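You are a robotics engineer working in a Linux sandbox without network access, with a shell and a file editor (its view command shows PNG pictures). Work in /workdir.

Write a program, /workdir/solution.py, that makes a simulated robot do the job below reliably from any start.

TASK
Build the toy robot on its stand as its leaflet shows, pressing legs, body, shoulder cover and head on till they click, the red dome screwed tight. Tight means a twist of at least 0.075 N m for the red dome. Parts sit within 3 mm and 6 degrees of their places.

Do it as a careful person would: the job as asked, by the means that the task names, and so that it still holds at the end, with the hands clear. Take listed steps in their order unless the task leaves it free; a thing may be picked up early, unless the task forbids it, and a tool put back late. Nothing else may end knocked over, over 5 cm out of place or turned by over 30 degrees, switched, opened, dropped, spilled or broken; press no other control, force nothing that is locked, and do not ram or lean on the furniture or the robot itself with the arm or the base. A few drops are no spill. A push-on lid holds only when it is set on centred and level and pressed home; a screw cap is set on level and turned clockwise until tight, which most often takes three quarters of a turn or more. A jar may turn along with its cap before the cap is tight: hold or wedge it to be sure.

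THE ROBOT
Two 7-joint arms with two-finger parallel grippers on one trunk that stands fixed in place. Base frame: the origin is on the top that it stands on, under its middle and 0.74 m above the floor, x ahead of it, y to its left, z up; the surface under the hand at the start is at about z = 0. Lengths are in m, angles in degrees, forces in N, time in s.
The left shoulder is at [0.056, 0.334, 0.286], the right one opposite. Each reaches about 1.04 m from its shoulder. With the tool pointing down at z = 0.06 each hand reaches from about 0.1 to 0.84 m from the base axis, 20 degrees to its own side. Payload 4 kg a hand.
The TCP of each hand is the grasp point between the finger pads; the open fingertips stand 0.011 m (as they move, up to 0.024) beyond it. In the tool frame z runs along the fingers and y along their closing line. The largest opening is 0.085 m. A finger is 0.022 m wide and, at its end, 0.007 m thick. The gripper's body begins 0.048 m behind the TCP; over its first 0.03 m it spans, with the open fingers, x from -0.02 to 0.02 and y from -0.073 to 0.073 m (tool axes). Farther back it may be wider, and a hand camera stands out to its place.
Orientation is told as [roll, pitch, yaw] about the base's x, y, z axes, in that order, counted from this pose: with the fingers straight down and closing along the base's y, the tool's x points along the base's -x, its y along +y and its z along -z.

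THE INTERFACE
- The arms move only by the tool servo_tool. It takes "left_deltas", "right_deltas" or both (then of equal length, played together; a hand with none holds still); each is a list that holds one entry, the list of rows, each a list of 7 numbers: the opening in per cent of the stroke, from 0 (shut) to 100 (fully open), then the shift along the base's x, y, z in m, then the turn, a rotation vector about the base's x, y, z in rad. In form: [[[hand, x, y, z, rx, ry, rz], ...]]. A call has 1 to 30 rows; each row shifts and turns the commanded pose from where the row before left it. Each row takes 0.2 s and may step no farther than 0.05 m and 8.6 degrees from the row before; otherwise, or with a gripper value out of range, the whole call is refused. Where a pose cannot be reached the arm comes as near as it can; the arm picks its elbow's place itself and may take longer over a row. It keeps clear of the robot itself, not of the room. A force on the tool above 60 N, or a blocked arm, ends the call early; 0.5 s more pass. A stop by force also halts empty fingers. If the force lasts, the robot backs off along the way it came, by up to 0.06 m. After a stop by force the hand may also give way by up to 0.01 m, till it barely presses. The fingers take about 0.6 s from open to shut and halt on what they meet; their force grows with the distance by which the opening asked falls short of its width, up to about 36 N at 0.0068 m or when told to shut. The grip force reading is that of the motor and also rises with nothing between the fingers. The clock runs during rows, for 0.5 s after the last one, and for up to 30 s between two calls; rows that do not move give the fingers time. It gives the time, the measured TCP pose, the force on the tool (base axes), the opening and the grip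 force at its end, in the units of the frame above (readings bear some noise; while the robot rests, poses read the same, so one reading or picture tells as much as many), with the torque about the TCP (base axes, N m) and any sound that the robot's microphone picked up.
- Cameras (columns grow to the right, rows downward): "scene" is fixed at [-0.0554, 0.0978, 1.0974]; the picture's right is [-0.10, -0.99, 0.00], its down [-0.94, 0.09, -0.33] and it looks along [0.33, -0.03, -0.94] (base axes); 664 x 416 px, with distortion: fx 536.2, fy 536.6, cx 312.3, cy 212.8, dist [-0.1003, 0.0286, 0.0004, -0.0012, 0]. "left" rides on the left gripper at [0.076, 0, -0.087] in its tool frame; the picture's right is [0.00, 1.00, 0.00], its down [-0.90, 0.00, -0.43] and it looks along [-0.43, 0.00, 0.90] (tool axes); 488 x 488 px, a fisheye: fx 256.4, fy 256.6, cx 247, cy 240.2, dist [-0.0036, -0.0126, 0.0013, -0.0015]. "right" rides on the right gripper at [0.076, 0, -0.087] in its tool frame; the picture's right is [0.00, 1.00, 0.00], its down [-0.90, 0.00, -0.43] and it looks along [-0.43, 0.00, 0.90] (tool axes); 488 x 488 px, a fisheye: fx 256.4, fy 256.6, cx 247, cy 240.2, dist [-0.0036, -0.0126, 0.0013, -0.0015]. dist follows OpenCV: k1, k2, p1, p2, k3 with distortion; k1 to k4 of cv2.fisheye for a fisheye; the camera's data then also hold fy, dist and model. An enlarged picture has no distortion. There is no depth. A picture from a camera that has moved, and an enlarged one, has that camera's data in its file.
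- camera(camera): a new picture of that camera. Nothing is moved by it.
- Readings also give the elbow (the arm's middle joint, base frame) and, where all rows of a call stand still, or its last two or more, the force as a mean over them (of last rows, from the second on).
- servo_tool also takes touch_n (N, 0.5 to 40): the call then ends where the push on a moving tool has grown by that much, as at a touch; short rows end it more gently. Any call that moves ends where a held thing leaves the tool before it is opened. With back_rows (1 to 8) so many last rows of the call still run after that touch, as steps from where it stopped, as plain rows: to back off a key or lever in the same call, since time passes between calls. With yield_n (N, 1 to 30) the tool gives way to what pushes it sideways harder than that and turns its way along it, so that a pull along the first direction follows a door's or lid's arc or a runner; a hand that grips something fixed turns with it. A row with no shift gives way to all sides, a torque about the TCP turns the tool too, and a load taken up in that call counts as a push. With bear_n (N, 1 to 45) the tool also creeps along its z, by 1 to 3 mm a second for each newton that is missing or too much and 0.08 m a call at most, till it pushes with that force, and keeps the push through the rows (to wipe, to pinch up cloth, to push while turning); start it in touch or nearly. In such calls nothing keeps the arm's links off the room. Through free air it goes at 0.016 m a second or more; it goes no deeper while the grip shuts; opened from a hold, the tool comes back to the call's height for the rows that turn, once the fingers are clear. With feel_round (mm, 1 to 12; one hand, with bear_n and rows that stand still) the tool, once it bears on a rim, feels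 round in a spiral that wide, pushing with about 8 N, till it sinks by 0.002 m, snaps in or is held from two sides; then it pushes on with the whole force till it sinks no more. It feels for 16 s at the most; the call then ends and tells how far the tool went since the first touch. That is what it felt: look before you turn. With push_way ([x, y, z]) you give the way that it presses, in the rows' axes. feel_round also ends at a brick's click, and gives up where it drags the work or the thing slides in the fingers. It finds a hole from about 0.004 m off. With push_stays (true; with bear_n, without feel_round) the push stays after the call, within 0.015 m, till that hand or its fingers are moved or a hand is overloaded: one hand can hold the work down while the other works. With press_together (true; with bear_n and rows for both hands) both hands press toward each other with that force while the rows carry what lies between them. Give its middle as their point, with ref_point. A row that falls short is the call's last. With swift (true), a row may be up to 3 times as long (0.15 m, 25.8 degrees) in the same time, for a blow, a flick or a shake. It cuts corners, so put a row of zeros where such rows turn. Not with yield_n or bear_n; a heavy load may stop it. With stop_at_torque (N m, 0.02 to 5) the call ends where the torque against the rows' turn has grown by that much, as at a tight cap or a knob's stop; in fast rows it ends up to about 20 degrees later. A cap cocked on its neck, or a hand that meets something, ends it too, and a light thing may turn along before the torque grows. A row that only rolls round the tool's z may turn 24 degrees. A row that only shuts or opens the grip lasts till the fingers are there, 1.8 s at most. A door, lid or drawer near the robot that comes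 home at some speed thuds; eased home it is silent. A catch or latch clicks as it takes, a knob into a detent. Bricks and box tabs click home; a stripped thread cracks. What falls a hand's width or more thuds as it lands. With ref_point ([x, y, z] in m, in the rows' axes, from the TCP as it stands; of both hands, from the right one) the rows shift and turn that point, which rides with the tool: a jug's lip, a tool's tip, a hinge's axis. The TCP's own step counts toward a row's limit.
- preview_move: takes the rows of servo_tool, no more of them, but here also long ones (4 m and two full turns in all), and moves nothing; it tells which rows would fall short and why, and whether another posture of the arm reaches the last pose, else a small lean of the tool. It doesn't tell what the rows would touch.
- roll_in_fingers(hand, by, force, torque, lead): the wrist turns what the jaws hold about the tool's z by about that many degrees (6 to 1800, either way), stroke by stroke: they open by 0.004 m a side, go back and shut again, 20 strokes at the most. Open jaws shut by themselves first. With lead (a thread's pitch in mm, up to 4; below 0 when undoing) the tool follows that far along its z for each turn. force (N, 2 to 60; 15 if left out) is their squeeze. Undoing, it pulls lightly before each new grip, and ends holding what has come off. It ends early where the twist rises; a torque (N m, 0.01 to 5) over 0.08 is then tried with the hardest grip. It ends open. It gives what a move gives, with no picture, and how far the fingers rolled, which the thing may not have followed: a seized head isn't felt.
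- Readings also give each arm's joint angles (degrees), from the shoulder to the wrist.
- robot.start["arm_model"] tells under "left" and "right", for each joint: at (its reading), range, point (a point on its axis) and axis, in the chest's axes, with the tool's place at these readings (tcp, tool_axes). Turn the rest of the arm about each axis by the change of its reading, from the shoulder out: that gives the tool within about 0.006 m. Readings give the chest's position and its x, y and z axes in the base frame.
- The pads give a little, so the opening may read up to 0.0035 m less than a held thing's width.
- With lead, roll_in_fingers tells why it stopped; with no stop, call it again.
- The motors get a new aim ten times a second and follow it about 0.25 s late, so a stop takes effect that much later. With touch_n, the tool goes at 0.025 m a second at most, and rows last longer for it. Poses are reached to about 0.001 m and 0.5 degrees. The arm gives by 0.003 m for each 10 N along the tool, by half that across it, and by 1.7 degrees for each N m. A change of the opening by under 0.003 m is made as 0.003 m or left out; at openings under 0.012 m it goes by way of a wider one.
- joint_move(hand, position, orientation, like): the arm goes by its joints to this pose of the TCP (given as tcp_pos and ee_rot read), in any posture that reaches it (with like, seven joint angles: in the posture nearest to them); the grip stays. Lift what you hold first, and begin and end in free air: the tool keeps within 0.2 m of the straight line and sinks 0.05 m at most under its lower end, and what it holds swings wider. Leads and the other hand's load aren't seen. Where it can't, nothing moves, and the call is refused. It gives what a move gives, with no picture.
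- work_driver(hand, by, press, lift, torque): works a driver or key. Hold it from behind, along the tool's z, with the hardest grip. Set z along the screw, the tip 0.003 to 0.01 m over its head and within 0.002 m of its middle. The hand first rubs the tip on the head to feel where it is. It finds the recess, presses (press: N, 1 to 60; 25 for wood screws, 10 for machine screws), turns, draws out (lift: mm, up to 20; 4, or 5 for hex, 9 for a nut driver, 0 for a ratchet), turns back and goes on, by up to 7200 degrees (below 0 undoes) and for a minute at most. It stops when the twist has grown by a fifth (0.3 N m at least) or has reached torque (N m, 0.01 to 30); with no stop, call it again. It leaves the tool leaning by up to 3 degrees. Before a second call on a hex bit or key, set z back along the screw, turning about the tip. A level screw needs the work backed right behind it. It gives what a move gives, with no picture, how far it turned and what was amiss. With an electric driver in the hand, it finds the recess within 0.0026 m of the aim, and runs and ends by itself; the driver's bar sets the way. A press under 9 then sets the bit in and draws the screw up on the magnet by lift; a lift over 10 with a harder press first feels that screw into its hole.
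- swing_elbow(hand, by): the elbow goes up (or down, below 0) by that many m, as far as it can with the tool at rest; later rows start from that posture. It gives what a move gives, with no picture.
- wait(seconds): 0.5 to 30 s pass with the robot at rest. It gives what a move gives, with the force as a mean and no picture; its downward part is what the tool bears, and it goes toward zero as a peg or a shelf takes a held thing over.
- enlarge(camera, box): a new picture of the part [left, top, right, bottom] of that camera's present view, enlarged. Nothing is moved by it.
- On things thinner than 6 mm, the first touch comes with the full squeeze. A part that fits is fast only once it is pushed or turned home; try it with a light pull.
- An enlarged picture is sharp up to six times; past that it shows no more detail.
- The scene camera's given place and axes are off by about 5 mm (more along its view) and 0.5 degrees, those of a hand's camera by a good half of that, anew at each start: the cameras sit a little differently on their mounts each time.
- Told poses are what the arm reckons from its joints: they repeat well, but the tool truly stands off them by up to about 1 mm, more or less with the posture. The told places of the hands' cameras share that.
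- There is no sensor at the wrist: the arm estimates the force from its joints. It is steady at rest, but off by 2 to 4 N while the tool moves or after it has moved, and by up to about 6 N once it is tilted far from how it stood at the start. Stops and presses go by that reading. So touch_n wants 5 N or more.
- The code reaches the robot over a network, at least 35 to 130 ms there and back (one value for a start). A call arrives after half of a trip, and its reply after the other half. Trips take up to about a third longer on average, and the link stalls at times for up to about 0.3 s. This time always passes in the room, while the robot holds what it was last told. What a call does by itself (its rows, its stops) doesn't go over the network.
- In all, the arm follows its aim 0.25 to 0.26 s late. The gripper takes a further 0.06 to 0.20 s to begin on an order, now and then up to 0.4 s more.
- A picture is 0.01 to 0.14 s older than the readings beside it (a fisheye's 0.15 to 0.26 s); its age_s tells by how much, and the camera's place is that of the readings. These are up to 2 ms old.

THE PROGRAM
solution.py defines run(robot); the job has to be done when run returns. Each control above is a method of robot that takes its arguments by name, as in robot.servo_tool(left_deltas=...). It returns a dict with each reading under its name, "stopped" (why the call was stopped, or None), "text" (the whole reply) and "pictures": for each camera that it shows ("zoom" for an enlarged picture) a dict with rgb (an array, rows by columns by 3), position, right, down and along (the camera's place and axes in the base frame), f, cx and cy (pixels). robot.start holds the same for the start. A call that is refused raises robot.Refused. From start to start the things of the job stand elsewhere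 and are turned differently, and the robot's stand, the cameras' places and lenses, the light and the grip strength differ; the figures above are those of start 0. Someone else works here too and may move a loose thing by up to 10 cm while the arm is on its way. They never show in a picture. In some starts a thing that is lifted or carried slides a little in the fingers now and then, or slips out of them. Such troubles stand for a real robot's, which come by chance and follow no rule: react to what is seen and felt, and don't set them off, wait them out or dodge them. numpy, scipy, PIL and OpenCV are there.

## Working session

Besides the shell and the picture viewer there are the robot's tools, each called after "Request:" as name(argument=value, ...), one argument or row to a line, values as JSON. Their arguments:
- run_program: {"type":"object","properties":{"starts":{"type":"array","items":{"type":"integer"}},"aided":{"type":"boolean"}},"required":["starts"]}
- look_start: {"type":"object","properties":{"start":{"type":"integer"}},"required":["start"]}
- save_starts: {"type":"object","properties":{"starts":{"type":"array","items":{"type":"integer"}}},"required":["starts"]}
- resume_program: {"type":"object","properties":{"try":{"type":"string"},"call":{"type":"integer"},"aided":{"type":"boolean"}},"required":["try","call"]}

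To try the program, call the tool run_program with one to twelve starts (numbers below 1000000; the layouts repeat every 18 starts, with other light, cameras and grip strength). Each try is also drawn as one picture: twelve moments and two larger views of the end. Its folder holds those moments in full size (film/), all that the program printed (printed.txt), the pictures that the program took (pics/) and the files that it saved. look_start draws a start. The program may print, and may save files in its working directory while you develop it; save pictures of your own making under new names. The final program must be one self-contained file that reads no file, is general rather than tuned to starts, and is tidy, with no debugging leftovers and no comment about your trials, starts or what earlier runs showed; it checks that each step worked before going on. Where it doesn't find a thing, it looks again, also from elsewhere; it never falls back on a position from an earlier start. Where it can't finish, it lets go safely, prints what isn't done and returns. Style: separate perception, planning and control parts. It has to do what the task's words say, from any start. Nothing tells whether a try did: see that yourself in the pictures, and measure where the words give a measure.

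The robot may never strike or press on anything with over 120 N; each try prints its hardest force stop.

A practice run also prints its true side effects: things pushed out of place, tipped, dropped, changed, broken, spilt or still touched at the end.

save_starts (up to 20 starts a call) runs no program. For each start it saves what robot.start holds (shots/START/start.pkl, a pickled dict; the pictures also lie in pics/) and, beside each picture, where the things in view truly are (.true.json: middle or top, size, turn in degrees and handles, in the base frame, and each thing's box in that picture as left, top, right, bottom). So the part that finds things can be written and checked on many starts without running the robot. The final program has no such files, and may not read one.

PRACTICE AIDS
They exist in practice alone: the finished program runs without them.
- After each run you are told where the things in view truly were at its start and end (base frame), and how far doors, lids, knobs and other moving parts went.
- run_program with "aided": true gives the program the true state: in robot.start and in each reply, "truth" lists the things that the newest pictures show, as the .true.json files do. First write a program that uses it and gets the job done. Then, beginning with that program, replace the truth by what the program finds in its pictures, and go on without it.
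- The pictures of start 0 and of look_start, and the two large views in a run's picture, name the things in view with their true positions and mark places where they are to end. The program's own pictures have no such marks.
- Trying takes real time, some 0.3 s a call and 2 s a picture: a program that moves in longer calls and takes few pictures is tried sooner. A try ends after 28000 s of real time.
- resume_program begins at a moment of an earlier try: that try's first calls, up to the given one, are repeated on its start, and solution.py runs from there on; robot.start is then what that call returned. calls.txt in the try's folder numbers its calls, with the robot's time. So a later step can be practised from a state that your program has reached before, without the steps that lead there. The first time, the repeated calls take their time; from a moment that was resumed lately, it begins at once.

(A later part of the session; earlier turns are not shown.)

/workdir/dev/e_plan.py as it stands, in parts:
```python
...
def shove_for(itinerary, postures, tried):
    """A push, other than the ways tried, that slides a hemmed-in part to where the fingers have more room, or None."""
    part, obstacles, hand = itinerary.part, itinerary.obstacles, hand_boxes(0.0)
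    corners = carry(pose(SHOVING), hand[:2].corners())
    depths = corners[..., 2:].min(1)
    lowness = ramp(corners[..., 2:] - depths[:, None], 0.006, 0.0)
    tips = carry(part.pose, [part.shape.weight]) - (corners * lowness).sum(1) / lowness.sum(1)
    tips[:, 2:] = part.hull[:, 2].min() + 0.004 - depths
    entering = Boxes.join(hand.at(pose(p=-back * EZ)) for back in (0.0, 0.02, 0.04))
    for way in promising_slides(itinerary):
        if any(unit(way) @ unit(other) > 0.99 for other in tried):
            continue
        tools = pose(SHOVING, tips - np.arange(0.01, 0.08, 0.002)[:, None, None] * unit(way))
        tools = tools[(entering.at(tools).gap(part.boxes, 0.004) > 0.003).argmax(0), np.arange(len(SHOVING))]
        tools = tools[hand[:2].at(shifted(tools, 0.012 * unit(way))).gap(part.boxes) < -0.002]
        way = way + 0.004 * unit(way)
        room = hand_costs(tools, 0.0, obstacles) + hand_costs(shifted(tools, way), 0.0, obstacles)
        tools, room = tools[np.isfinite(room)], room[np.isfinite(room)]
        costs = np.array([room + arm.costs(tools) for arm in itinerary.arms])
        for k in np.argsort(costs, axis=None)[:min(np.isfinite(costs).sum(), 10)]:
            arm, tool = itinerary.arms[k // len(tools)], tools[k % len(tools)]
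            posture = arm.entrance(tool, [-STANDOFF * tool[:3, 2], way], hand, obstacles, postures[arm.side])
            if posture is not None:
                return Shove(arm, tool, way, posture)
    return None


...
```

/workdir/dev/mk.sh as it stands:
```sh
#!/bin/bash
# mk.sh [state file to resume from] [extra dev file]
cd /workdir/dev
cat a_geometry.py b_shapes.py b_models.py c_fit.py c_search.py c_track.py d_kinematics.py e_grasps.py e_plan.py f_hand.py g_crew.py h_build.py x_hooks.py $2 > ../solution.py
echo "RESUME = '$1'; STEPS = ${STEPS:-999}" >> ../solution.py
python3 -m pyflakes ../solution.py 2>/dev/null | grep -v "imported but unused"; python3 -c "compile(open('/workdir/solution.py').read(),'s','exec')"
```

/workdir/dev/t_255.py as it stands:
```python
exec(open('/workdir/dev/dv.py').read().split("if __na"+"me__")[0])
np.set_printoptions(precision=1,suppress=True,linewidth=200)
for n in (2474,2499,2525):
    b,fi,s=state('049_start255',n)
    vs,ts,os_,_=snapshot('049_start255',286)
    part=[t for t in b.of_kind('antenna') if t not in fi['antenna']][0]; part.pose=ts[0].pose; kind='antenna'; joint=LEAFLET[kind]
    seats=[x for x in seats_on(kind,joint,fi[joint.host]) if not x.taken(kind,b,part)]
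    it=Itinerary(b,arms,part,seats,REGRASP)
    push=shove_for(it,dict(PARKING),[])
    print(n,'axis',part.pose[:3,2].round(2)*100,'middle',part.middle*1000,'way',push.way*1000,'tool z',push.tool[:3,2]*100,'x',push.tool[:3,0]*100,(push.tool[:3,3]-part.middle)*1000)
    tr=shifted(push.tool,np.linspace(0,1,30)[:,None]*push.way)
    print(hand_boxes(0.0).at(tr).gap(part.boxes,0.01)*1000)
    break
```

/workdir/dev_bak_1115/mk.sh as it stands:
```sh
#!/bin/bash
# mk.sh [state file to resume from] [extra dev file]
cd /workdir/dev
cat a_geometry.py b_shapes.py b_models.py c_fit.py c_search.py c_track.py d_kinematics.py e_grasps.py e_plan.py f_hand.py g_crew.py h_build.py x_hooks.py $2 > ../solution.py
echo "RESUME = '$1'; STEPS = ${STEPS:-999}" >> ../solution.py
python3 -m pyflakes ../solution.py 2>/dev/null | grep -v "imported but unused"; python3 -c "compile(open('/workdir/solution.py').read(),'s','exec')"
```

```bash
cd /workdir/dev; sed -i 's/tips\[:, 2:\] = part.hull\[:, 2\].min() + 0.004 - depths/tips[:, 2:] = part.hull[:, 2].min() + 0.003 - depths/' e_plan.py; python3 t_255.py; cat x_hooks.py | sed -n 1,87p | cut -c1-220; ./mk.sh /workdir/runs/049_start255/state_2445.pkl
```

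```text
2474 axis [-95.  32.   6.] middle [382.  322.5  14.5] way [-60.1  21.9   0. ] tool z [  0.   34.2 -94. ] x [ 0.  94.  34.2] [ 36.5 -11.4  24.4]
[ 3.8  1.8 -0.2 -2.3 -2.8 -3.  -3.1 -3.3 -3.4 -4.  -5.3 -5.5 -5.6 -5.8 -5.9 -6.  -6.2 -6.3 -6.5 -6.6 -6.7 -6.9 -6.8 -5.8 -7.4 -9.4 -8.1 -6.6 -8.3 -8.1]


# ---- development only
import resource, pickle, time, os, traceback
np.set_printoptions(precision=2, suppress=True, linewidth=200)
cv2.setNumThreads(1)
DEV = dict(calls=0, n=0, t=0.0, truth=[])
LOG = open('log.txt', 'w')
def note(*a): print(f"[{DEV['calls']} {DEV['t']:.0f}s]", *a, flush=True, file=LOG)
_print = print
def print(*a, **k):
    _print(*a, **k)
    if 'file' not in k: note(*a)
    if len(a) > 1 and isinstance(a[1], Exception) and not isinstance(a[1], Setback): _print(''.join(traceback.format_exception(a[1])))
_call = Hand.call
def counted(self, control, **a):
    def spy(**a):
        r = control(**a); DEV['calls'] += 1; DEV['t'] = r.get('t', DEV['t'])
        if r.get('truth'): DEV['truth'] = r['truth']
        if r.get('heard'): note('SOUND', r.get('heard'))
        if r.get('stopped') and ('touch_n' not in a or 'as much as was asked' not in r['stopped']): note('STOPPED', r['stopped'], r[self.side + '_width'])
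        return r
    return _call(self, spy, **a)
Hand.call = counted
def raw(v): return dict(rgb=cv2.imencode('.png', v.rgb)[1], told=v.told, f=v.f, centre=v.centre, offset=v.mount.offset, cast=v.mount.cast, sag=v.sag, hand=(v.hand.frames, v.hand.halves))
def snap(tag, views, things, others=()):
    DEV['n'] += 1
    pickle.dump(dict(views=[raw(v) for v in views], things=[(t.kind, t.pose) for t in things], others=[(t.kind, t.pose) for t in others], truth=DEV['truth']), open(f"v{DEV['n']:03d}_{tag}.pkl", 'wb'))
    return DEV['n']
def delta(a, b, axes=np.eye(3)):
    s = step_between(a.pose, b.pose, a.middle); return f'{s[:3] @ axes * 1000} {np.degrees(s[3:] @ axes)} share {b.share:.2f}'
def offtruth(t):
    c = [x for x in DEV['truth'] if t.kind in x['name']]
    if not c: return ''
    x = min(c, key=lambda x: np.linalg.norm(t.middle - x['centre'])); return f" truth-est {(np.array(x['centre']) - t.middle) * 1000} tilt {x['tilt']} yaw {x['yaw']}"
def hook(what, s, *a):
    b = s.bench
    if what == 'survey':
        note('survey', snap('survey', a[0] + a[1], b.things), ' '.join(f'{t.kind[:4]}:{t.share * 100:.0f}' for t in b.things), *[np.r_[h.mount.offset[:3, 3] * 1000, np.degrees(rotvec(h.mount.offset[:3, :3]))] for h in s.
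    elif what == 'leaflet':
        note('leaflet', snap('leaflet', a[0], b.of_kind('leaflet')), [(t.pose[:3, 3].round(3), t.share) for t in b.of_kind('leaflet')])
    elif what == 'step':
        DEV['steps'] = DEV.get('steps', 0) + 1
        if 'doubt' in DEV: s.doubtful = DEV.pop('doubt')
        if DEV['steps'] > STEPS: raise Setback('enough')
        pickle.dump(dict(things=[(t.kind, t.pose, t.share) for t in b.things], cloths=(b.clutter.frames, b.clutter.halves), low=b.low, high=b.high, active=s.crew.active, n=DEV['n'], calls=DEV['calls'], doubtful=s.doubtfu
                         fitted={k: [b.things.index(t) for t in v] for k, v in s.fitted.items()}, hands={k: (h.mount.offset, h.mount.cast, h.opening, h.lens) for k, h in s.crew.hands.items()}), open(f"state_{DEV['calls']
    elif what in ('examine', 'take', 'host', 'seated', 'search', 'again'):
        part, found, views = a[:3]
        extra = f" {a[3].arm.side} tilt {slant(-(a[3].pose @ a[3].hold)[:3, 2]):.0f} w {a[4] * 1000:.0f}" if what == 'take' else ''
        note(what, part.kind, snap(what, views, [found], b.others(part, *[h.load for h in s.crew.hands.values()])), len(views), delta(part, found) + offtruth(found) + extra)
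    elif what == 'hold':
        hand, found, view = a
        note(what, found.kind, snap(what, [view], [found], b.others(hand.load)), delta(hand.load, found, hand.tool[:3, :3]) + offtruth(found))
    elif what == 'end':
        if not DEV['truth']: return
        h = s.crew.hands['left']; seen = list(DEV['truth']); h.call(h.robot.camera, camera='scene')
        seen = DEV['truth'] + [x for x in seen if not any(x['name'] == y['name'] and np.linalg.norm(np.subtract(x['centre'], y['centre'])) < 0.01 for y in DEV['truth'])]
        st = [x for x in seen if 'stand' in x['name']]
        if not st: return
        S = pose(turn(EZ, st[0]['yaw']), np.r_[st[0]['centre'][:2], 0]); nom = {'stand': [S]}; out = []
        for k, j in LEAFLET.items():
            nom[k] = [T @ p for T in nom[j.host] for p in j.places]
            if k == 'hip': nom[k] = [pose(S[:3, :3], np.mean([T[:3, 3] for T in nom[k]], 0))]
            for x in seen:
                if k in x['name']:
                    e = min(((np.array(x['centre']) - carry(T, [SHAPES[k].middle])[0]) @ S[:3, :3] * 1000 for T in nom[k]), key=np.linalg.norm)
                    out.append(f"{k}({e[0]:.0f},{e[1]:.0f},{e[2]:.0f} t{x['tilt']}" + (f" y{(x['yaw'] - st[0]['yaw'] + 45) % 90 - 45:.0f})" if SHAPES[k].turns else ')'))
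        print('END', f'cpu {time.process_time():.0f}', *out)
    elif what == 'placing':
        note(what, 'table' if a[1].seat is None else a[1].seat.joint.host, a[1].pose[:3, 3] * 1000, f'drop {a[1].drop * 1000:.0f} tilt {slant(-a[0].tool[:3, 2]):.0f}')
_init = Builder.__init__
def resumed(self, robot):
    if not RESUME: return _init(self, robot)
    s = pickle.load(open(RESUME, 'rb'))
    robot.start.setdefault('arm_model', pickle.load(open('/workdir/shots/0/start.pkl', 'rb'))['arm_model'])
    robot.start['pictures'] = {k: v[3] for k, v in s['hands'].items()}
    _init(self, robot); b = self.bench
    b.things = [Thing(*x) for x in s['things']]; b.clutter = Boxes(*s['cloths']); b.low, b.high = s['low'], s['high']
    self.crew.active, DEV['n'], DEV['calls'] = s['active'], s['n'], s['calls']
    DEV['doubt'] = s.get('doubtful', True); self.scout.survey = lambda: None
    self.fitted = {k: [b.things[i] for i in v] for k, v in s['fitted'].items()}
    for k in LEAFLET:
        for t in self.fitted[k]: t.fast = LEAFLET[k].fastens
    for k, h in self.crew.hands.items(): h.mount.offset, h.mount.cast, h.opening = s['hands'][k][:3]; h.mount.doubt = 0.0005
Builder.__init__ = resumed
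```

Request:
resume_program(
  try="049_start255",
  call=2445,
  aided=true,
)

```text
start 255: the program ran to its end; ended at 4770 s after 437 calls; force stops 0; side effects: none; picture: runs/050_start255/film.png
truly, at the start (base frame, m): robot stand middle [0.231, 0.547, 0.009], turned -19.0 degrees; robot foot middle [0.246, 0.667, 0.021], turned 4.0 degrees; robot foot middle [0.195, 0.811, 0.018], turned -66.0 degrees; robot hip block middle [0.406, 0.668, 0.023], turned 75.0 degrees; green battery middle [0.464, 0.838, 0.025], turned -10.0 degrees; green battery middle [0.187, 0.742, 0.025], turned -101.0 degrees; robot chest panel middle [0.166, 0.887, 0.009], turned 28.0 degrees; robot arm middle [0.343, 0.258, 0.02], turned 99.0 degrees; robot arm middle [0.435, 0.434, 0.017], turned -126.0 degrees; robot collar middle [0.465, 0.178, 0.005], turned -98.0 degrees; robot antenna middle [0.41, 0.375, 0.037], turned -90.0 degrees; robot antenna middle [0.375, 0.305, 0.037], turned -90.0 degrees; robot leg middle [0.301, 0.797, 0.02], turned 23.0 degrees; robot leg middle [0.367, 0.753, 0.02], turned 53.0 degrees; robot body middle [0.459, 0.932, 0.033], turned 41.0 degrees; robot shoulder cover middle [0.246, 0.413, 0.03], turned -136.0 degrees
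truly, at the end (base frame, m): robot stand middle [0.231, 0.547, 0.009], turned -19.0 degrees; robot foot middle [0.254, 0.538, 0.024], turned -19.0 degrees; robot foot middle [0.207, 0.554, 0.024], turned -19.0 degrees; robot hip block middle [0.234, 0.553, 0.09], turned 162.0 degrees; green battery middle [0.219, 0.564, 0.145], turned 11.0 degrees; green battery middle [0.29, 0.632, 0.007], turned -6.0 degrees; robot chest panel middle [0.223, 0.52, 0.129], turned -18.0 degrees; robot arm middle [0.285, 0.537, 0.117], turned -17.0 degrees; robot arm middle [0.182, 0.569, 0.117], turned 163.0 degrees; robot collar middle [0.233, 0.553, 0.181], turned 147.0 degrees; robot antenna middle [0.213, 0.56, 0.24], turned 42.0 degrees; robot antenna middle [0.225, 0.941, 0.005], turned 135.0 degrees; robot leg middle [0.21, 0.562, 0.056], turned 70.0 degrees; robot leg middle [0.257, 0.546, 0.056], turned 71.0 degrees; robot body middle [0.233, 0.55, 0.129], turned -18.0 degrees; robot shoulder cover middle [0.234, 0.553, 0.177], turned -18.0 degrees
Setback: no antenna was found that can be gripped
Setback: no antenna was found that can be gripped
Setback: no antenna was found that can be gripped
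Setback: no antenna was found that can be gripped
Given up: the antenna could not be fitted
Not done: antenna
END cpu 164 foot(-0,-1,0 t0 y0) foot(0,-1,0 t0 y0) leg(0,-1,0 t0 y-1) leg(-0,-0,0 t0 y0) hip(1,-1,-0 t0 y1) body(1,-2,0 t0 y1) battery(1,-3,-0 t0) battery(11,85,-138 t90) panel(1,-2,0 t2 y1) cover(1,-1,-0 t0 y1) arm(-1,0,0 t2 y2) arm(2,-3,0 t2 y2) collar(-0,-2,-0 t0) antenna(0,-2,-0 t1) antenna(-112,363,-235 t86)
```

```bash
cd /workdir/dev; cut -c1-200 /workdir/runs/050_start255/log.txt | head -40; cat g_crew.py
```

```text
[2445 0s] ===== antenna cpu 1 rss 89 now 89
[2457 3880s] search antenna 285 2 [ 32.   135.45  -1.39] [-104.43  -51.64  -75.11] share 0.52 truth-est [-0.27 -0.57  0.88] tilt 87 yaw 63.0
[2465 3900s] examine antenna 286 2 [-0.36 -0.67  1.39] [-162.46   72.11  -13.08] share 0.61 truth-est [ 0.09  0.1  -0.51] tilt 87 yaw 63.0
[2476 3913s] take antenna 287 3 [-0.34  0.52  0.08] [0.14 0.35 0.14] share 0.59 truth-est [ 0.43 -0.42 -0.59] tilt 87 yaw 63.0 left tilt 9 w 8
[2481 3920s] gripped 0.0082 0.008 [0.18 0.08 0.45] [-0.09 -0.1   0.33]
[2483 3921s] hold antenna 288 [-0.02 -0.23 -0.  ] [ 0.  0. -0.] share 0.44 truth-est [ 1.36 -0.31 -0.71] tilt 87 yaw 64.0
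[2487 3932s] placing head [212.19 560.21 214.39] drop 0 tilt 90
[2489 3933s] follow 47 0.83 []
[2489 3933s] hold antenna 289 [-1.42  0.11 -0.96] [ 0.   -1.08 -0.  ] share 0.83 truth-est [ 1.37 -0.36 -0.33] tilt 0 yaw 42.0
[2497 3941s] host head 290 2 [-0.62  0.06 -1.17] [0.2  1.41 0.1 ] share 0.70
[2503 3944s] follow 47 0.86 []
[2503 3944s] hold antenna 291 [0.38 0.28 0.26] [-0.  0.  0.] share 0.86 truth-est [ 0.64 -0.45 -0.18] tilt 1 yaw 42.0
[2503 3944s] host head 292 3 [-0.22  0.18  0.04] [-0.14  0.14 -0.36] share 0.69
[2507 3949s] probe [-0. -0.] [-0.71 -0.46 11.75] entry 12.0 shown 0.72
[2519 3953s] backed off 22.61860332095166 41.22981346582463
[2522 3955s] follow 47 0.87 []
[2522 3955s] hold antenna 293 [ 0.2  -0.15  0.14] [-0.  0.  0.] share 0.87 truth-est [ 1.08 -0.09 -0.4 ] tilt 1 yaw 42.0
[2526 3963s] probe [ 0.8 -0.2] [ 0.59 -0.86 -0.55] entry 12.0 shown 0.72
[2538 3973s] seated antenna 294 3 [-1.71 -0.04 -1.06] [ 0.29  0.59 -0.01] share 0.64 truth-est [ 2.91 -0.48  1.24] tilt 1 yaw 42.0
[2538 3973s] ===== stand cpu 8 rss 185 now 124
[2547 3991s] examine toy 295 2 [0.03 0.41 0.  ] [ 0.    0.   -0.15] share 0.26
[2561 4032s] search toy 296 2 [ 0.68  0.3  -0.39] [-0.11  0.43  0.17] share 0.29
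[2569 4056s] examine toy 297 2 [ 0.37  0.01 -0.  ] [ 0.    0.   -0.19] share 0.28
[2579 4086s] seated arm 298 2 [ 0.08 -0.44  0.25] [ 0.18 -0.27  0.44] share 0.53 truth-est [ 0.12 -0.6  -0.19] tilt 2 yaw -17.0
[2589 4106s] seated arm 299 2 [-0.03 -2.09 -0.39] [1.91 1.91 0.41] share 0.07 truth-est [103.03 -33.53   0.55] tilt 2 yaw -17.0
[2598 4122s] seated antenna 300 2 [0.01 0.68 0.  ] [-2.25 -0.83  0.01] share 0.07 truth-est [-42.72  11.62   1.22] tilt 1 yaw 42.0
[2607 4142s] seated antenna 301 2 [ 0.48 -1.59  1.06] [-0.3  -2.14 -0.18] share 0.61 truth-est [0.51 0.13 0.45] tilt 1 yaw 42.0
[2607 4142s] ===== arm cpu 40 rss 185 now 129
[2618 4168s] examine arm 302 2 [ 29.18   5.03 -34.18] [-169.99   56.92   -5.38] share 0.20 truth-est [ 73.82 -40.66  34.34] tilt 2 yaw -17.0
[2629 4198s] POSTURE OFF [-31.   0.  22. 104.  -6.  72.  55.] [-53.   1.   0. 103.  -6.  72.  54.]
[2636 4202s] search arm 303 2 [177.84  90.92 -65.69] [-77.63  26.32   3.68] share 0.63 truth-est [-0.02 -0.57  0.03] tilt 99 yaw 165.0
[2645 4223s] examine arm 304 2 [-0.45 -0.46  0.93] [-0.   -1.06 -0.44] share 0.65 truth-est [ 0.43 -0.12 -0.9 ] tilt 99 yaw 165.0
[2656 4239s] take arm 305 3 [0.05 0.2  0.39] [0.32 0.52 0.15] share 0.68 truth-est [ 0.39 -0.32 -1.29] tilt 99 yaw 165.0 left tilt 9 w 17
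[2661 4246s] gripped 0.0164 0.017 [ 0.07 -0.02  0.34] [-0.17 -0.42  0.33]
[2663 4247s] hold arm 306 [-0.36 -0.87 -0.16] [ 0. -0.  0.] share 0.56 truth-est [ 0.28 -0.13 -1.44] tilt 99 yaw 165.0
[2666 4257s] placing table [206.84 883.36  12.5 ] drop 0 tilt 1
[2668 4258s] follow 122 0.82 []
[2668 4258s] hold arm 307 [-0.5   0.61 -0.39] [-0.05 -0.15 -0.09] share 0.82 truth-est [-0.06 -0.65 -1.84] tilt 91 yaw 90.0
[2671 4261s] follow 122 0.86 []
[2671 4261s] hold arm 308 [-0.  0.  0.] [0. 0. 0.] share 0.86 truth-est [ 0.44  0.25 -1.24] tilt 91 yaw 90.0


class Crew:
    """Moves the two arms clear of everything; one is parked while the other works."""

    def __init__(self, robot, bench):
        readings = dict(robot.start)
        self.bench, self.hands = bench, {side: Hand(robot, side, readings) for side in PARKING}
        chains = {side: hand.chain for side, hand in self.hands.items()}
        self.arms, self.active = {side: Arm(side, chains) for side in chains}, None

    def other(self, hand):
        return next(other for other in self.hands.values() if other is not hand)

    def obstacles(self, hand):
        other = self.other(hand)
        return Boxes.join([self.bench.obstacles(hand.load), other.chain.boxes(other.posture)])

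    def engage(self, side):
        """The hand of this side, once the other one is out of its way."""
        hand = self.hands[side]
        if self.active != side:
            self.park(self.other(hand))
            self.active = side
        return hand

    def park(self, hand):
        if not self.travel(hand, PARKING[hand.side]):
            raise Setback(f'the {hand.side} arm finds no way out')

    def reach(self, hand, tool):
        """Brings the tool to a pose in free air, in an easy posture; tells whether there was a way."""
        obstacles = self.obstacles(hand)
        _, postures, awkward = hand.chain.postures(tool[None])
        costs = 2 * awkward + 0.3 * np.abs(postures - hand.posture).max(1)
        usable = hand.chain.room(postures, obstacles, hand.boxes) > 0.015
        return any(self.travel(hand, q) for q in postures[usable][np.argsort(costs[usable])][:3])

    def travel(self, hand, posture):
        """Goes to a posture by the joints; tells whether there was a way."""
        for attempt in range(4):
            if np.abs(hand.posture - posture).max() < 0.005:
                return True
            router = Router(hand.chain, self.obstacles(hand), hand.boxes, [hand.posture, posture], attempt)
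            way = router.route(roundabout=attempt > 1) or []
            stages = [q for a, b in zip([hand.posture] + way, way) for q in router.pieces(a, b)]
            if way and all(map(hand.swing, stages)):
                return True
        return False

    def can_glide(self, hand, goal):
        """Whether the straight way to a tool pose is within reach and well clear."""
        tools = shifted(goal, np.linspace(0.8, 0, 5)[:, None] * (hand.tool - goal)[:3, 3])
        way = hand.chain.follow(hand.posture, tools)
        if way is None:
            return False
        gaps = hand.chain.room(way, self.obstacles(hand), hand.boxes)
        return gaps.min() > min(gaps[0] - 0.001, 0.012)


NEARBY = MM * np.array(list(itertools.product(range(-105, 106, 35), range(-105, 106, 35), (0, 40))))


def edges_shown(things, focus, tool, blockers):
    """How many edge points of the things near the focus the camera sees from a tool pose."""
    eye = carry(tool, [CAMERA_PLACE])[0]
    points = np.concatenate([carry(thing.pose, thing.shape.silhouette(carry(inverse(thing.pose), [eye])[0])[1])
                             for thing in things])
    local = (points - eye) @ tool[:3, :3] @ CAMERA_AXES
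    points = points[(np.abs(points - focus).max(1) < 0.05) & (np.abs(local[:, :2]).max(1) < 0.75 * local[:, 2])]
    return (~blockers.hide(points, eye)).sum() if len(points) else 0


class Scout:
    """Takes the pictures from which the bench is kept up to date."""

    ROWS = {'right': ((0.0, 0.22, (0.05, -0.15, -0.35)), (180.0, 0.42, (-0.42, -0.22, -0.02))),
            'left': ((0.0, 0.22, (0.85, 0.65, 0.45, 0.25)), (180.0, 0.42, (0.15, 0.35, 0.55, 0.75, 0.92)))}

    def __init__(self, crew):
        self.crew, self.bench, self.random = crew, crew.bench, np.random.default_rng(1)

    def overhead(self, side, x, y, yaw, lean=7.0):
        """A list with a wide view from high above this spot, or an empty one if it is out of reach."""
        hand = self.crew.engage(side)
        for ahead, spin in itertools.product((0.0, 0.04, -0.04), (0, 25, -25)):
            R = turn(EZ, yaw + spin) @ turn(EY, lean) @ TOOL_DOWN
            if self.crew.reach(hand, pose(R, (x + ahead, y, 0.36) - R @ CAMERA_PLACE)):
                hand.rest()
                return [hand.photograph((0, -0.33), 0.66, 2)]
        return []

    def sweep(self, low=-1.0, high=1.0, shift=0.0, lean=7.0):
        """Wide views of the table between two values of y; leaning more, they show its front and back."""
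        return [view for side, rows in self.ROWS.items() for yaw, x, ys in rows for y in ys if low < y < high
                for view in self.overhead(side, x + shift / 3, y + shift, yaw, lean)]

    def survey(self):
        """Finds everything on the table, and where the cameras sit on their mounts."""
        bench, views = self.bench, self.sweep()
        for hand in self.crew.hands.values():
            hand.mount.cast = colour_cast([view for view in views if view.mount is hand.mount])
        for attempt in range(4):
            views += self.sweep(shift=0.08) if attempt == 2 else []
            things = find_boards(views, self.random)
            if len(things) == 2:
                low, high = np.sort([board.middle for board in things], 0)
                things += seek('stand', views, low - 0.2 * EX, high + 0.2 * EX, things, self.random)
            if len(things) == 3 and things[2].share > 0.3:
                break
        else:
            raise Setback('the stand and the boards were not found')
        calibrate(things, views, np.geomspace(0.002, 0.0004, 4))
        bench.things, stand = things, things[2]
        bench.low, bench.high = np.array([0.02, low[1] - 0.24]), np.array([0.53, high[1] + 0.24])
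        for kind, count in COUNTS.items():
            bench.things += seek(kind, views, bench.low, bench.high, bench.things, self.random, count)
        bench.clutter = find_cloths(views, bench.low, bench.high, bench.things)
        self.find_leaflet(stand.middle[1])
        close = self.views_of(stand, heading(stand.pose[:3, 1]))
        stand.become(reconsider(stand, close, bench.others(stand)))
        other = self.crew.other(self.crew.hands[self.crew.active])
        sample_part = min(bench.of_kind('hip') + bench.of_kind('cover') + bench.of_kind('head') + [stand],
                          key=lambda thing: np.linalg.norm(thing.middle[:2] - other.chain.shoulder[:2] - (0.3, 0)))
        close += self.views_of(sample_part, 0.0, [other.side])
        calibrate([thing for thing in bench.things if sure(thing) or thing.kind in FURNISHINGS], views + close,
                  np.geomspace(0.0015, 0.0004, 4))
        hook('survey', self, views, close)

    def find_leaflet(self, y):
        """Looks ahead for the leaflet, which leans behind the work."""
        hand, views, R = self.crew.engage('left'), [], turn(EY, -22.0) @ TOOL_DOWN
        for aside in (0.12, -0.08):
            if any(self.crew.reach(hand, pose(R, (x, y + aside, 0.36) - R @ CAMERA_PLACE)) for x in (0.26, 0.3)):
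                hand.rest()
                views.append(hand.photograph((0, -0.2), 0.75, 2))
        rest, yaw, spread = FURNISHINGS['leaflet']
        spots = self.random.uniform((0.42, y - 0.15, 0), (0.56, y + 0.25, 0), (40000, 3))
        T = pose(turn(EZ, yaw + self.random.uniform(-spread, spread, len(spots))), spots) @ rest
        self.bench.things += best_fits('leaflet', T, views, self.bench.things, self.random, 1, 60)
        hook('leaflet', self, views)

    def views_of(self, thing, bearing, sides=None):
        """Close views of a thing from this bearing and from the opposite one, by the hand that is best placed."""
        crew, obstacles, views = self.crew, self.bench.obstacles(thing), []
        distance = max(0.17, 1.05 * thing.shape.size)

        def viewpoint(side, turned):
            return crew.arms[side].viewpoint(thing, bearing + turned, distance, Boxes.join([obstacles, thing.boxes]),
                                             obstacles, crew.hands[side].posture)

        costs = {side: [viewpoint(side, turned)[0] for turned in (0, 180)] for side in sides or crew.hands}
        side = min(costs, key=lambda side: np.minimum(costs[side], 9).sum() + 2.0 * (side != crew.active))
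        hand = crew.engage(side)
        hand.set_opening(STROKE)
        for turned in 180 * np.argsort(costs[side]):
            posture = viewpoint(side, turned)[1]
            if posture is not None and crew.travel(hand, posture):
                views.append(hand.look_at(thing.middle + 1.1 * (thing.hull - thing.middle)))
        return views

    def side_views(self, hand, things, focus):
        """Two views of the things round a focus, from near the hand's place and with the tool turned as it is."""
        tool, others = hand.tool, boxes_of(self.bench.others(hand.load, *things)).grown(-0.6 * MM)
        goals, mask = shifted(tool, NEARBY), Boxes.join([hand.mask, hand.cargo])
        eyes = carry(goals, [CAMERA_PLACE])[:, 0]
        counts = [edges_shown(things, focus, goal, Boxes.join([mask.at(goal), others])) for goal in goals]
        worth, sights = np.sqrt(counts) / (1 + 3 * np.linalg.norm(NEARBY, axis=1)), unit(focus - eyes)
        pairs = np.triu(np.outer(worth, worth) * np.minimum(np.linalg.norm(sights[:, None] - sights, axis=2), 0.55))
        reachable = functools.cache(lambda k: self.crew.can_glide(hand, goals[k]))
        ranked = zip(*np.unravel_index(np.argsort(-pairs, axis=None), pairs.shape))
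        corners = np.concatenate([thing.hull for thing in things])
        corners, views = np.clip(corners, focus - 0.045, focus + 0.045), []
        for k in next((pair for pair in ranked if all(map(reachable, pair))), ()):
            hand.glide(goals[k])
            views.append(hand.past_load(hand.look_at(corners)))
            hand.glide(tool)
        return views

    def examine(self, thing, riders=()):
        """Makes sure how a thing lies, and looks for it if it is not there; tells whether it was found."""
        others, last = self.bench.others(thing, *riders), thing.pose
        for attempt in range(int(not thing.share), 4):
            if not attempt or self.search(thing, others, attempt - 1):
                self.inspect(thing, others, 30 * (attempt % 2))
                if sure(thing):
                    return True
        thing.become(Thing(thing.kind, last, 0.0))
        return False

    def inspect(self, thing, others, turned):
        """Fits a thing to close views, and to new ones if it turns out to lie off their middle."""
        for _ in range(3):
            aim, axis = thing.middle, thing.pose[:3, 2 if abs(thing.pose[2, 1]) > 0.7 else 1]
            views = self.views_of(thing, heading(axis) + turned)
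            found = reconsider(thing, views, others) if views else Thing(thing.kind, thing.pose, 0.0)
            if views and not sure(found, 0.12 if thing.kind in COUNTS else 0.2):
                found = nearby(found, views, others, self.random)
            hook('examine', self, thing, found, views)
            thing.become(found)
            if not sure(thing, -0.07) or np.linalg.norm(thing.middle - aim) < 0.012:
                break

    def follow_board(self, board):
        """Finds a board again that has been moved; the parts on it are taken to have gone along."""
        plate, back = plates_of([board]).grown(0.1 * EZ), inverse(board.pose)
        riders = [part for part in self.bench.things if part.kind in COUNTS and plate.clearance(part.middle[None]) < 0]
        board.share = 0.1
        self.examine(board, riders)
        for part in riders:
            part.pose = board.pose @ back @ part.pose

    def search(self, thing, others, effort):
        """Looks for a thing round where it was, or with more effort all over the table; tells if it may be seen."""
        bench, (x, y, _), margin = self.bench, thing.middle, np.array([0.03 + 0.1 * (effort > 1), 0.05 + 0.1 * effort])
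        low, high = bench.low - margin, bench.high + margin
        if effort == 0:
            side = 'left' if y > 0 else 'right'
            views = self.overhead(side, max(x - 0.08, 0.15), y, 0) + self.overhead(side, min(x + 0.1, 0.44), y, 180)
            low, high = np.maximum((x - 0.17, y - 0.17), low), np.minimum((x + 0.17, y + 0.17), high)
        else:
            views = self.sweep(low[1], high[1], self.random.uniform(-0.07, 0.07), 30.0 if effort > 1 else 7.0)
        others = [other for other in others if other.kind in FURNISHINGS or sure(other)]
        for found in seek(thing.kind, views, low, high, others, self.random) if views else []:
            hook('search', self, thing, found, views)
            if found.share > 0.15:
                thing.become(found)
                bench.low[1], bench.high[1] = min(bench.low[1], found.middle[1]), max(bench.high[1], found.middle[1])
                return True
        return False
```

View /workdir/runs/050_start255/film.png

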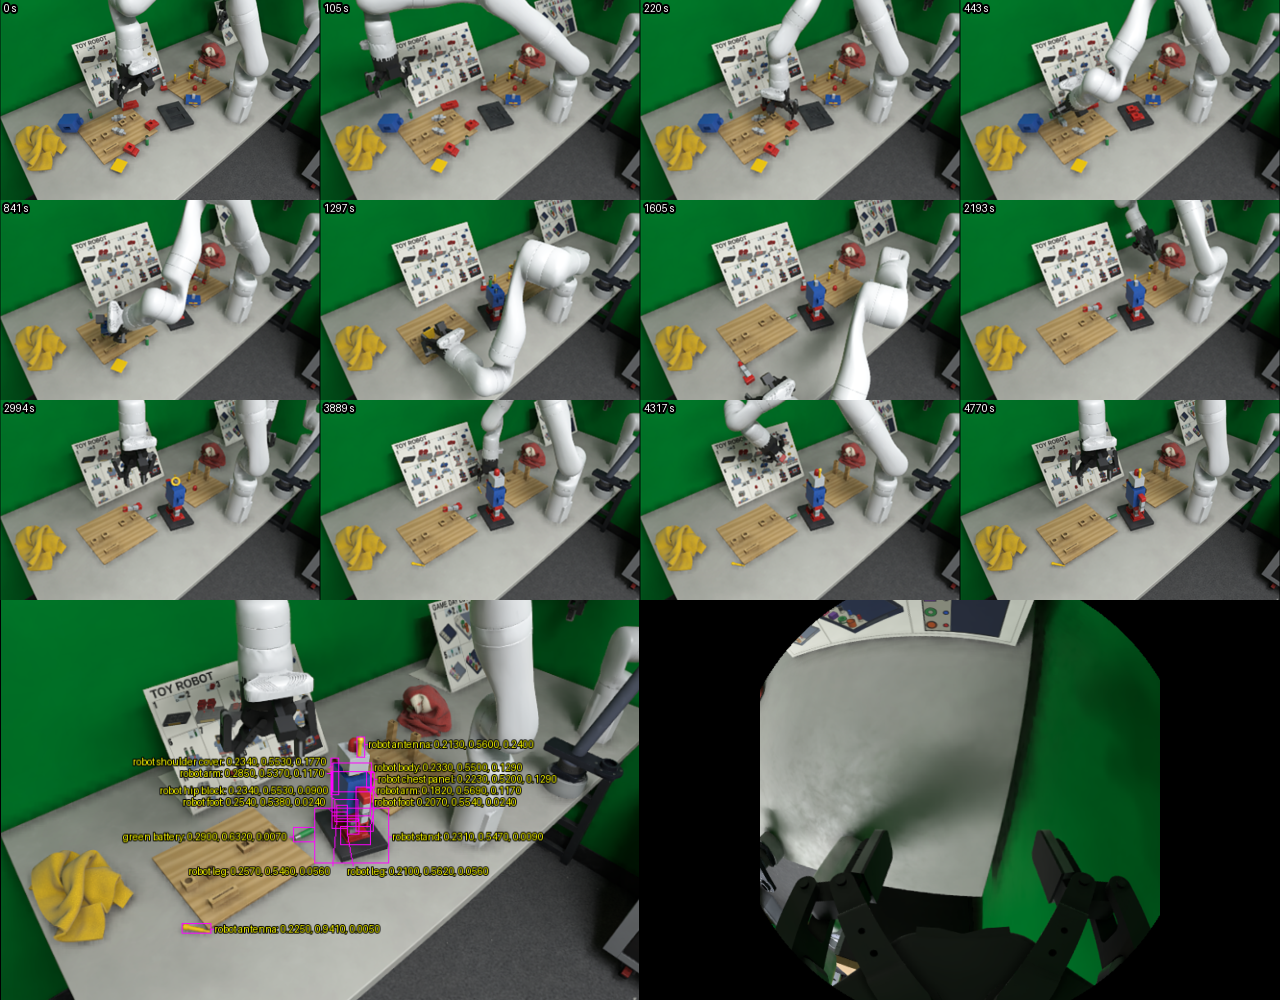

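```bash
cd /workdir/dev; cut -c1-200 /workdir/runs/050_start255/log.txt | tail -32
```

```text
[2752 4393s] gripped 0.0203 0.02 [0.29 0.39 0.13] [ 0.11  0.12 -0.22]
[2754 4394s] hold arm 318 [-0.22 -0.26 -0.09] [-0.02  0.    0.01] share 0.57 truth-est [ 1.37 -0.58 -1.07] tilt 1 yaw 91.0
[2757 4404s] placing body [174.56 574.44  71.97] drop 0 tilt 30
[2759 4406s] follow 180 0.9 []
[2759 4406s] hold arm 319 [1.4  0.52 0.64] [ 0.49  0.41 -0.  ] share 0.90 truth-est [ 2.24 -0.21 -0.73] tilt 1 yaw 163.0
[2767 4413s] host body 320 2 [-1.44 -2.02  0.34] [ 0.12 -0.37 -0.34] share 0.52 truth-est [ 1.54 -0.86 -0.09] tilt 0 yaw -18.0
[2770 4416s] follow 180 0.87 []
[2770 4416s] hold arm 321 [-0.01  0.09 -0.01] [-0.  0.  0.] share 0.87 truth-est [ 1.81 -0.85 -0.53] tilt 1 yaw 163.0
[2770 4416s] host body 322 3 [-0.02 -0.04 -0.04] [-0.    0.06 -0.03] share 0.53 truth-est [ 1.55 -0.81 -0.04] tilt 0 yaw -18.0
[2774 4423s] probe [-0. -0.] [-0.37 -0.12  0.62] entry 14.0 shown 0.50
[2786 4436s] seated arm 323 3 [ 0.99 -0.65  0.1 ] [-0.69 -1.93  0.43] share 0.65 truth-est [ 1.18 -0.92 -0.17] tilt 2 yaw 163.0
[2786 4436s] ===== antenna cpu 72 rss 185 now 137
[2795 4454s] examine antenna 324 2 [ 0.85  4.01 -2.87] [-165.13   70.44    1.92] share 0.06 truth-est [-43.56   8.29   4.09] tilt 1 yaw 42.0
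[2796 4462s] POSTURE OFF [ -22.   -1.   24.   88.    5.   98. -134.] [ -45.   -0.    0.   88.    5.   98. -134.]
[2810 4479s] search antenna 325 2 [ -21.1   -32.92 -208.74] [ -90.36   59.31 -126.52] share 0.31 truth-est [-22.46  41.21 212.83] tilt 1 yaw 42.0
[2820 4510s] examine antenna 326 2 [ -8.71 -27.08 -19.73] [152.93 -62.76  14.77] share 0.31 truth-est [-13.75  68.29 232.56] tilt 1 yaw 42.0
[2832 4544s] examine antenna 327 2 [-0.96 -5.35  7.39] [ -12.09    0.2  -171.15] share 0.42 truth-est [-12.79  73.65 225.18] tilt 1 yaw 42.0
[2832 4544s] Setback: no antenna was found that can be gripped
[2832 4544s] ===== antenna cpu 100 rss 185 now 137
[2842 4593s] examine antenna 328 2 [ 0.62  5.79 -7.95] [-166.67   40.74   11.57] share 0.42 truth-est [-13.42  67.86 233.12] tilt 1 yaw 42.0
[2842 4593s] Setback: no antenna was found that can be gripped
[2842 4593s] ===== antenna cpu 120 rss 185 now 137
[2853 4650s] examine antenna 329 2 [ 1.17  0.43 -0.03] [-172.83   49.36    2.36] share 0.50 truth-est [-14.59  67.43 233.15] tilt 1 yaw 42.0
[2853 4650s] Setback: no antenna was found that can be gripped
[2853 4650s] ===== antenna cpu 139 rss 185 now 137
[2862 4690s] examine antenna 330 2 [ -6.1  -10.94  17.5 ] [147.26 -48.4   -2.05] share 0.47 truth-est [ -8.49  78.38 215.65] tilt 1 yaw 42.0
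[2870 4710s] examine antenna 331 2 [  5.48   9.69 -16.46] [-148.27   44.97    1.89] share 0.40 truth-est [-13.97  68.69 232.11] tilt 1 yaw 42.0
[2880 4747s] examine antenna 332 2 [ 0.43  1.78 -1.97] [ -4.54 -19.77 174.33] share 0.44 truth-est [-14.41  66.91 234.09] tilt 1 yaw 42.0
[2880 4747s] Setback: no antenna was found that can be gripped
[2880 4747s] Given up: the antenna could not be fitted
[2880 4747s] Not done: antenna
[2882 4770s] END cpu 164 foot(-0,-1,0 t0 y0) foot(0,-1,0 t0 y0) leg(0,-1,0 t0 y-1) leg(-0,-0,0 t0 y0) hip(1,-1,-0 t0 y1) body(1,-2,0 t0 y1) battery(1,-3,-0 t0) battery(11,85,-138 t90) panel(1,-2,0 t2 
```

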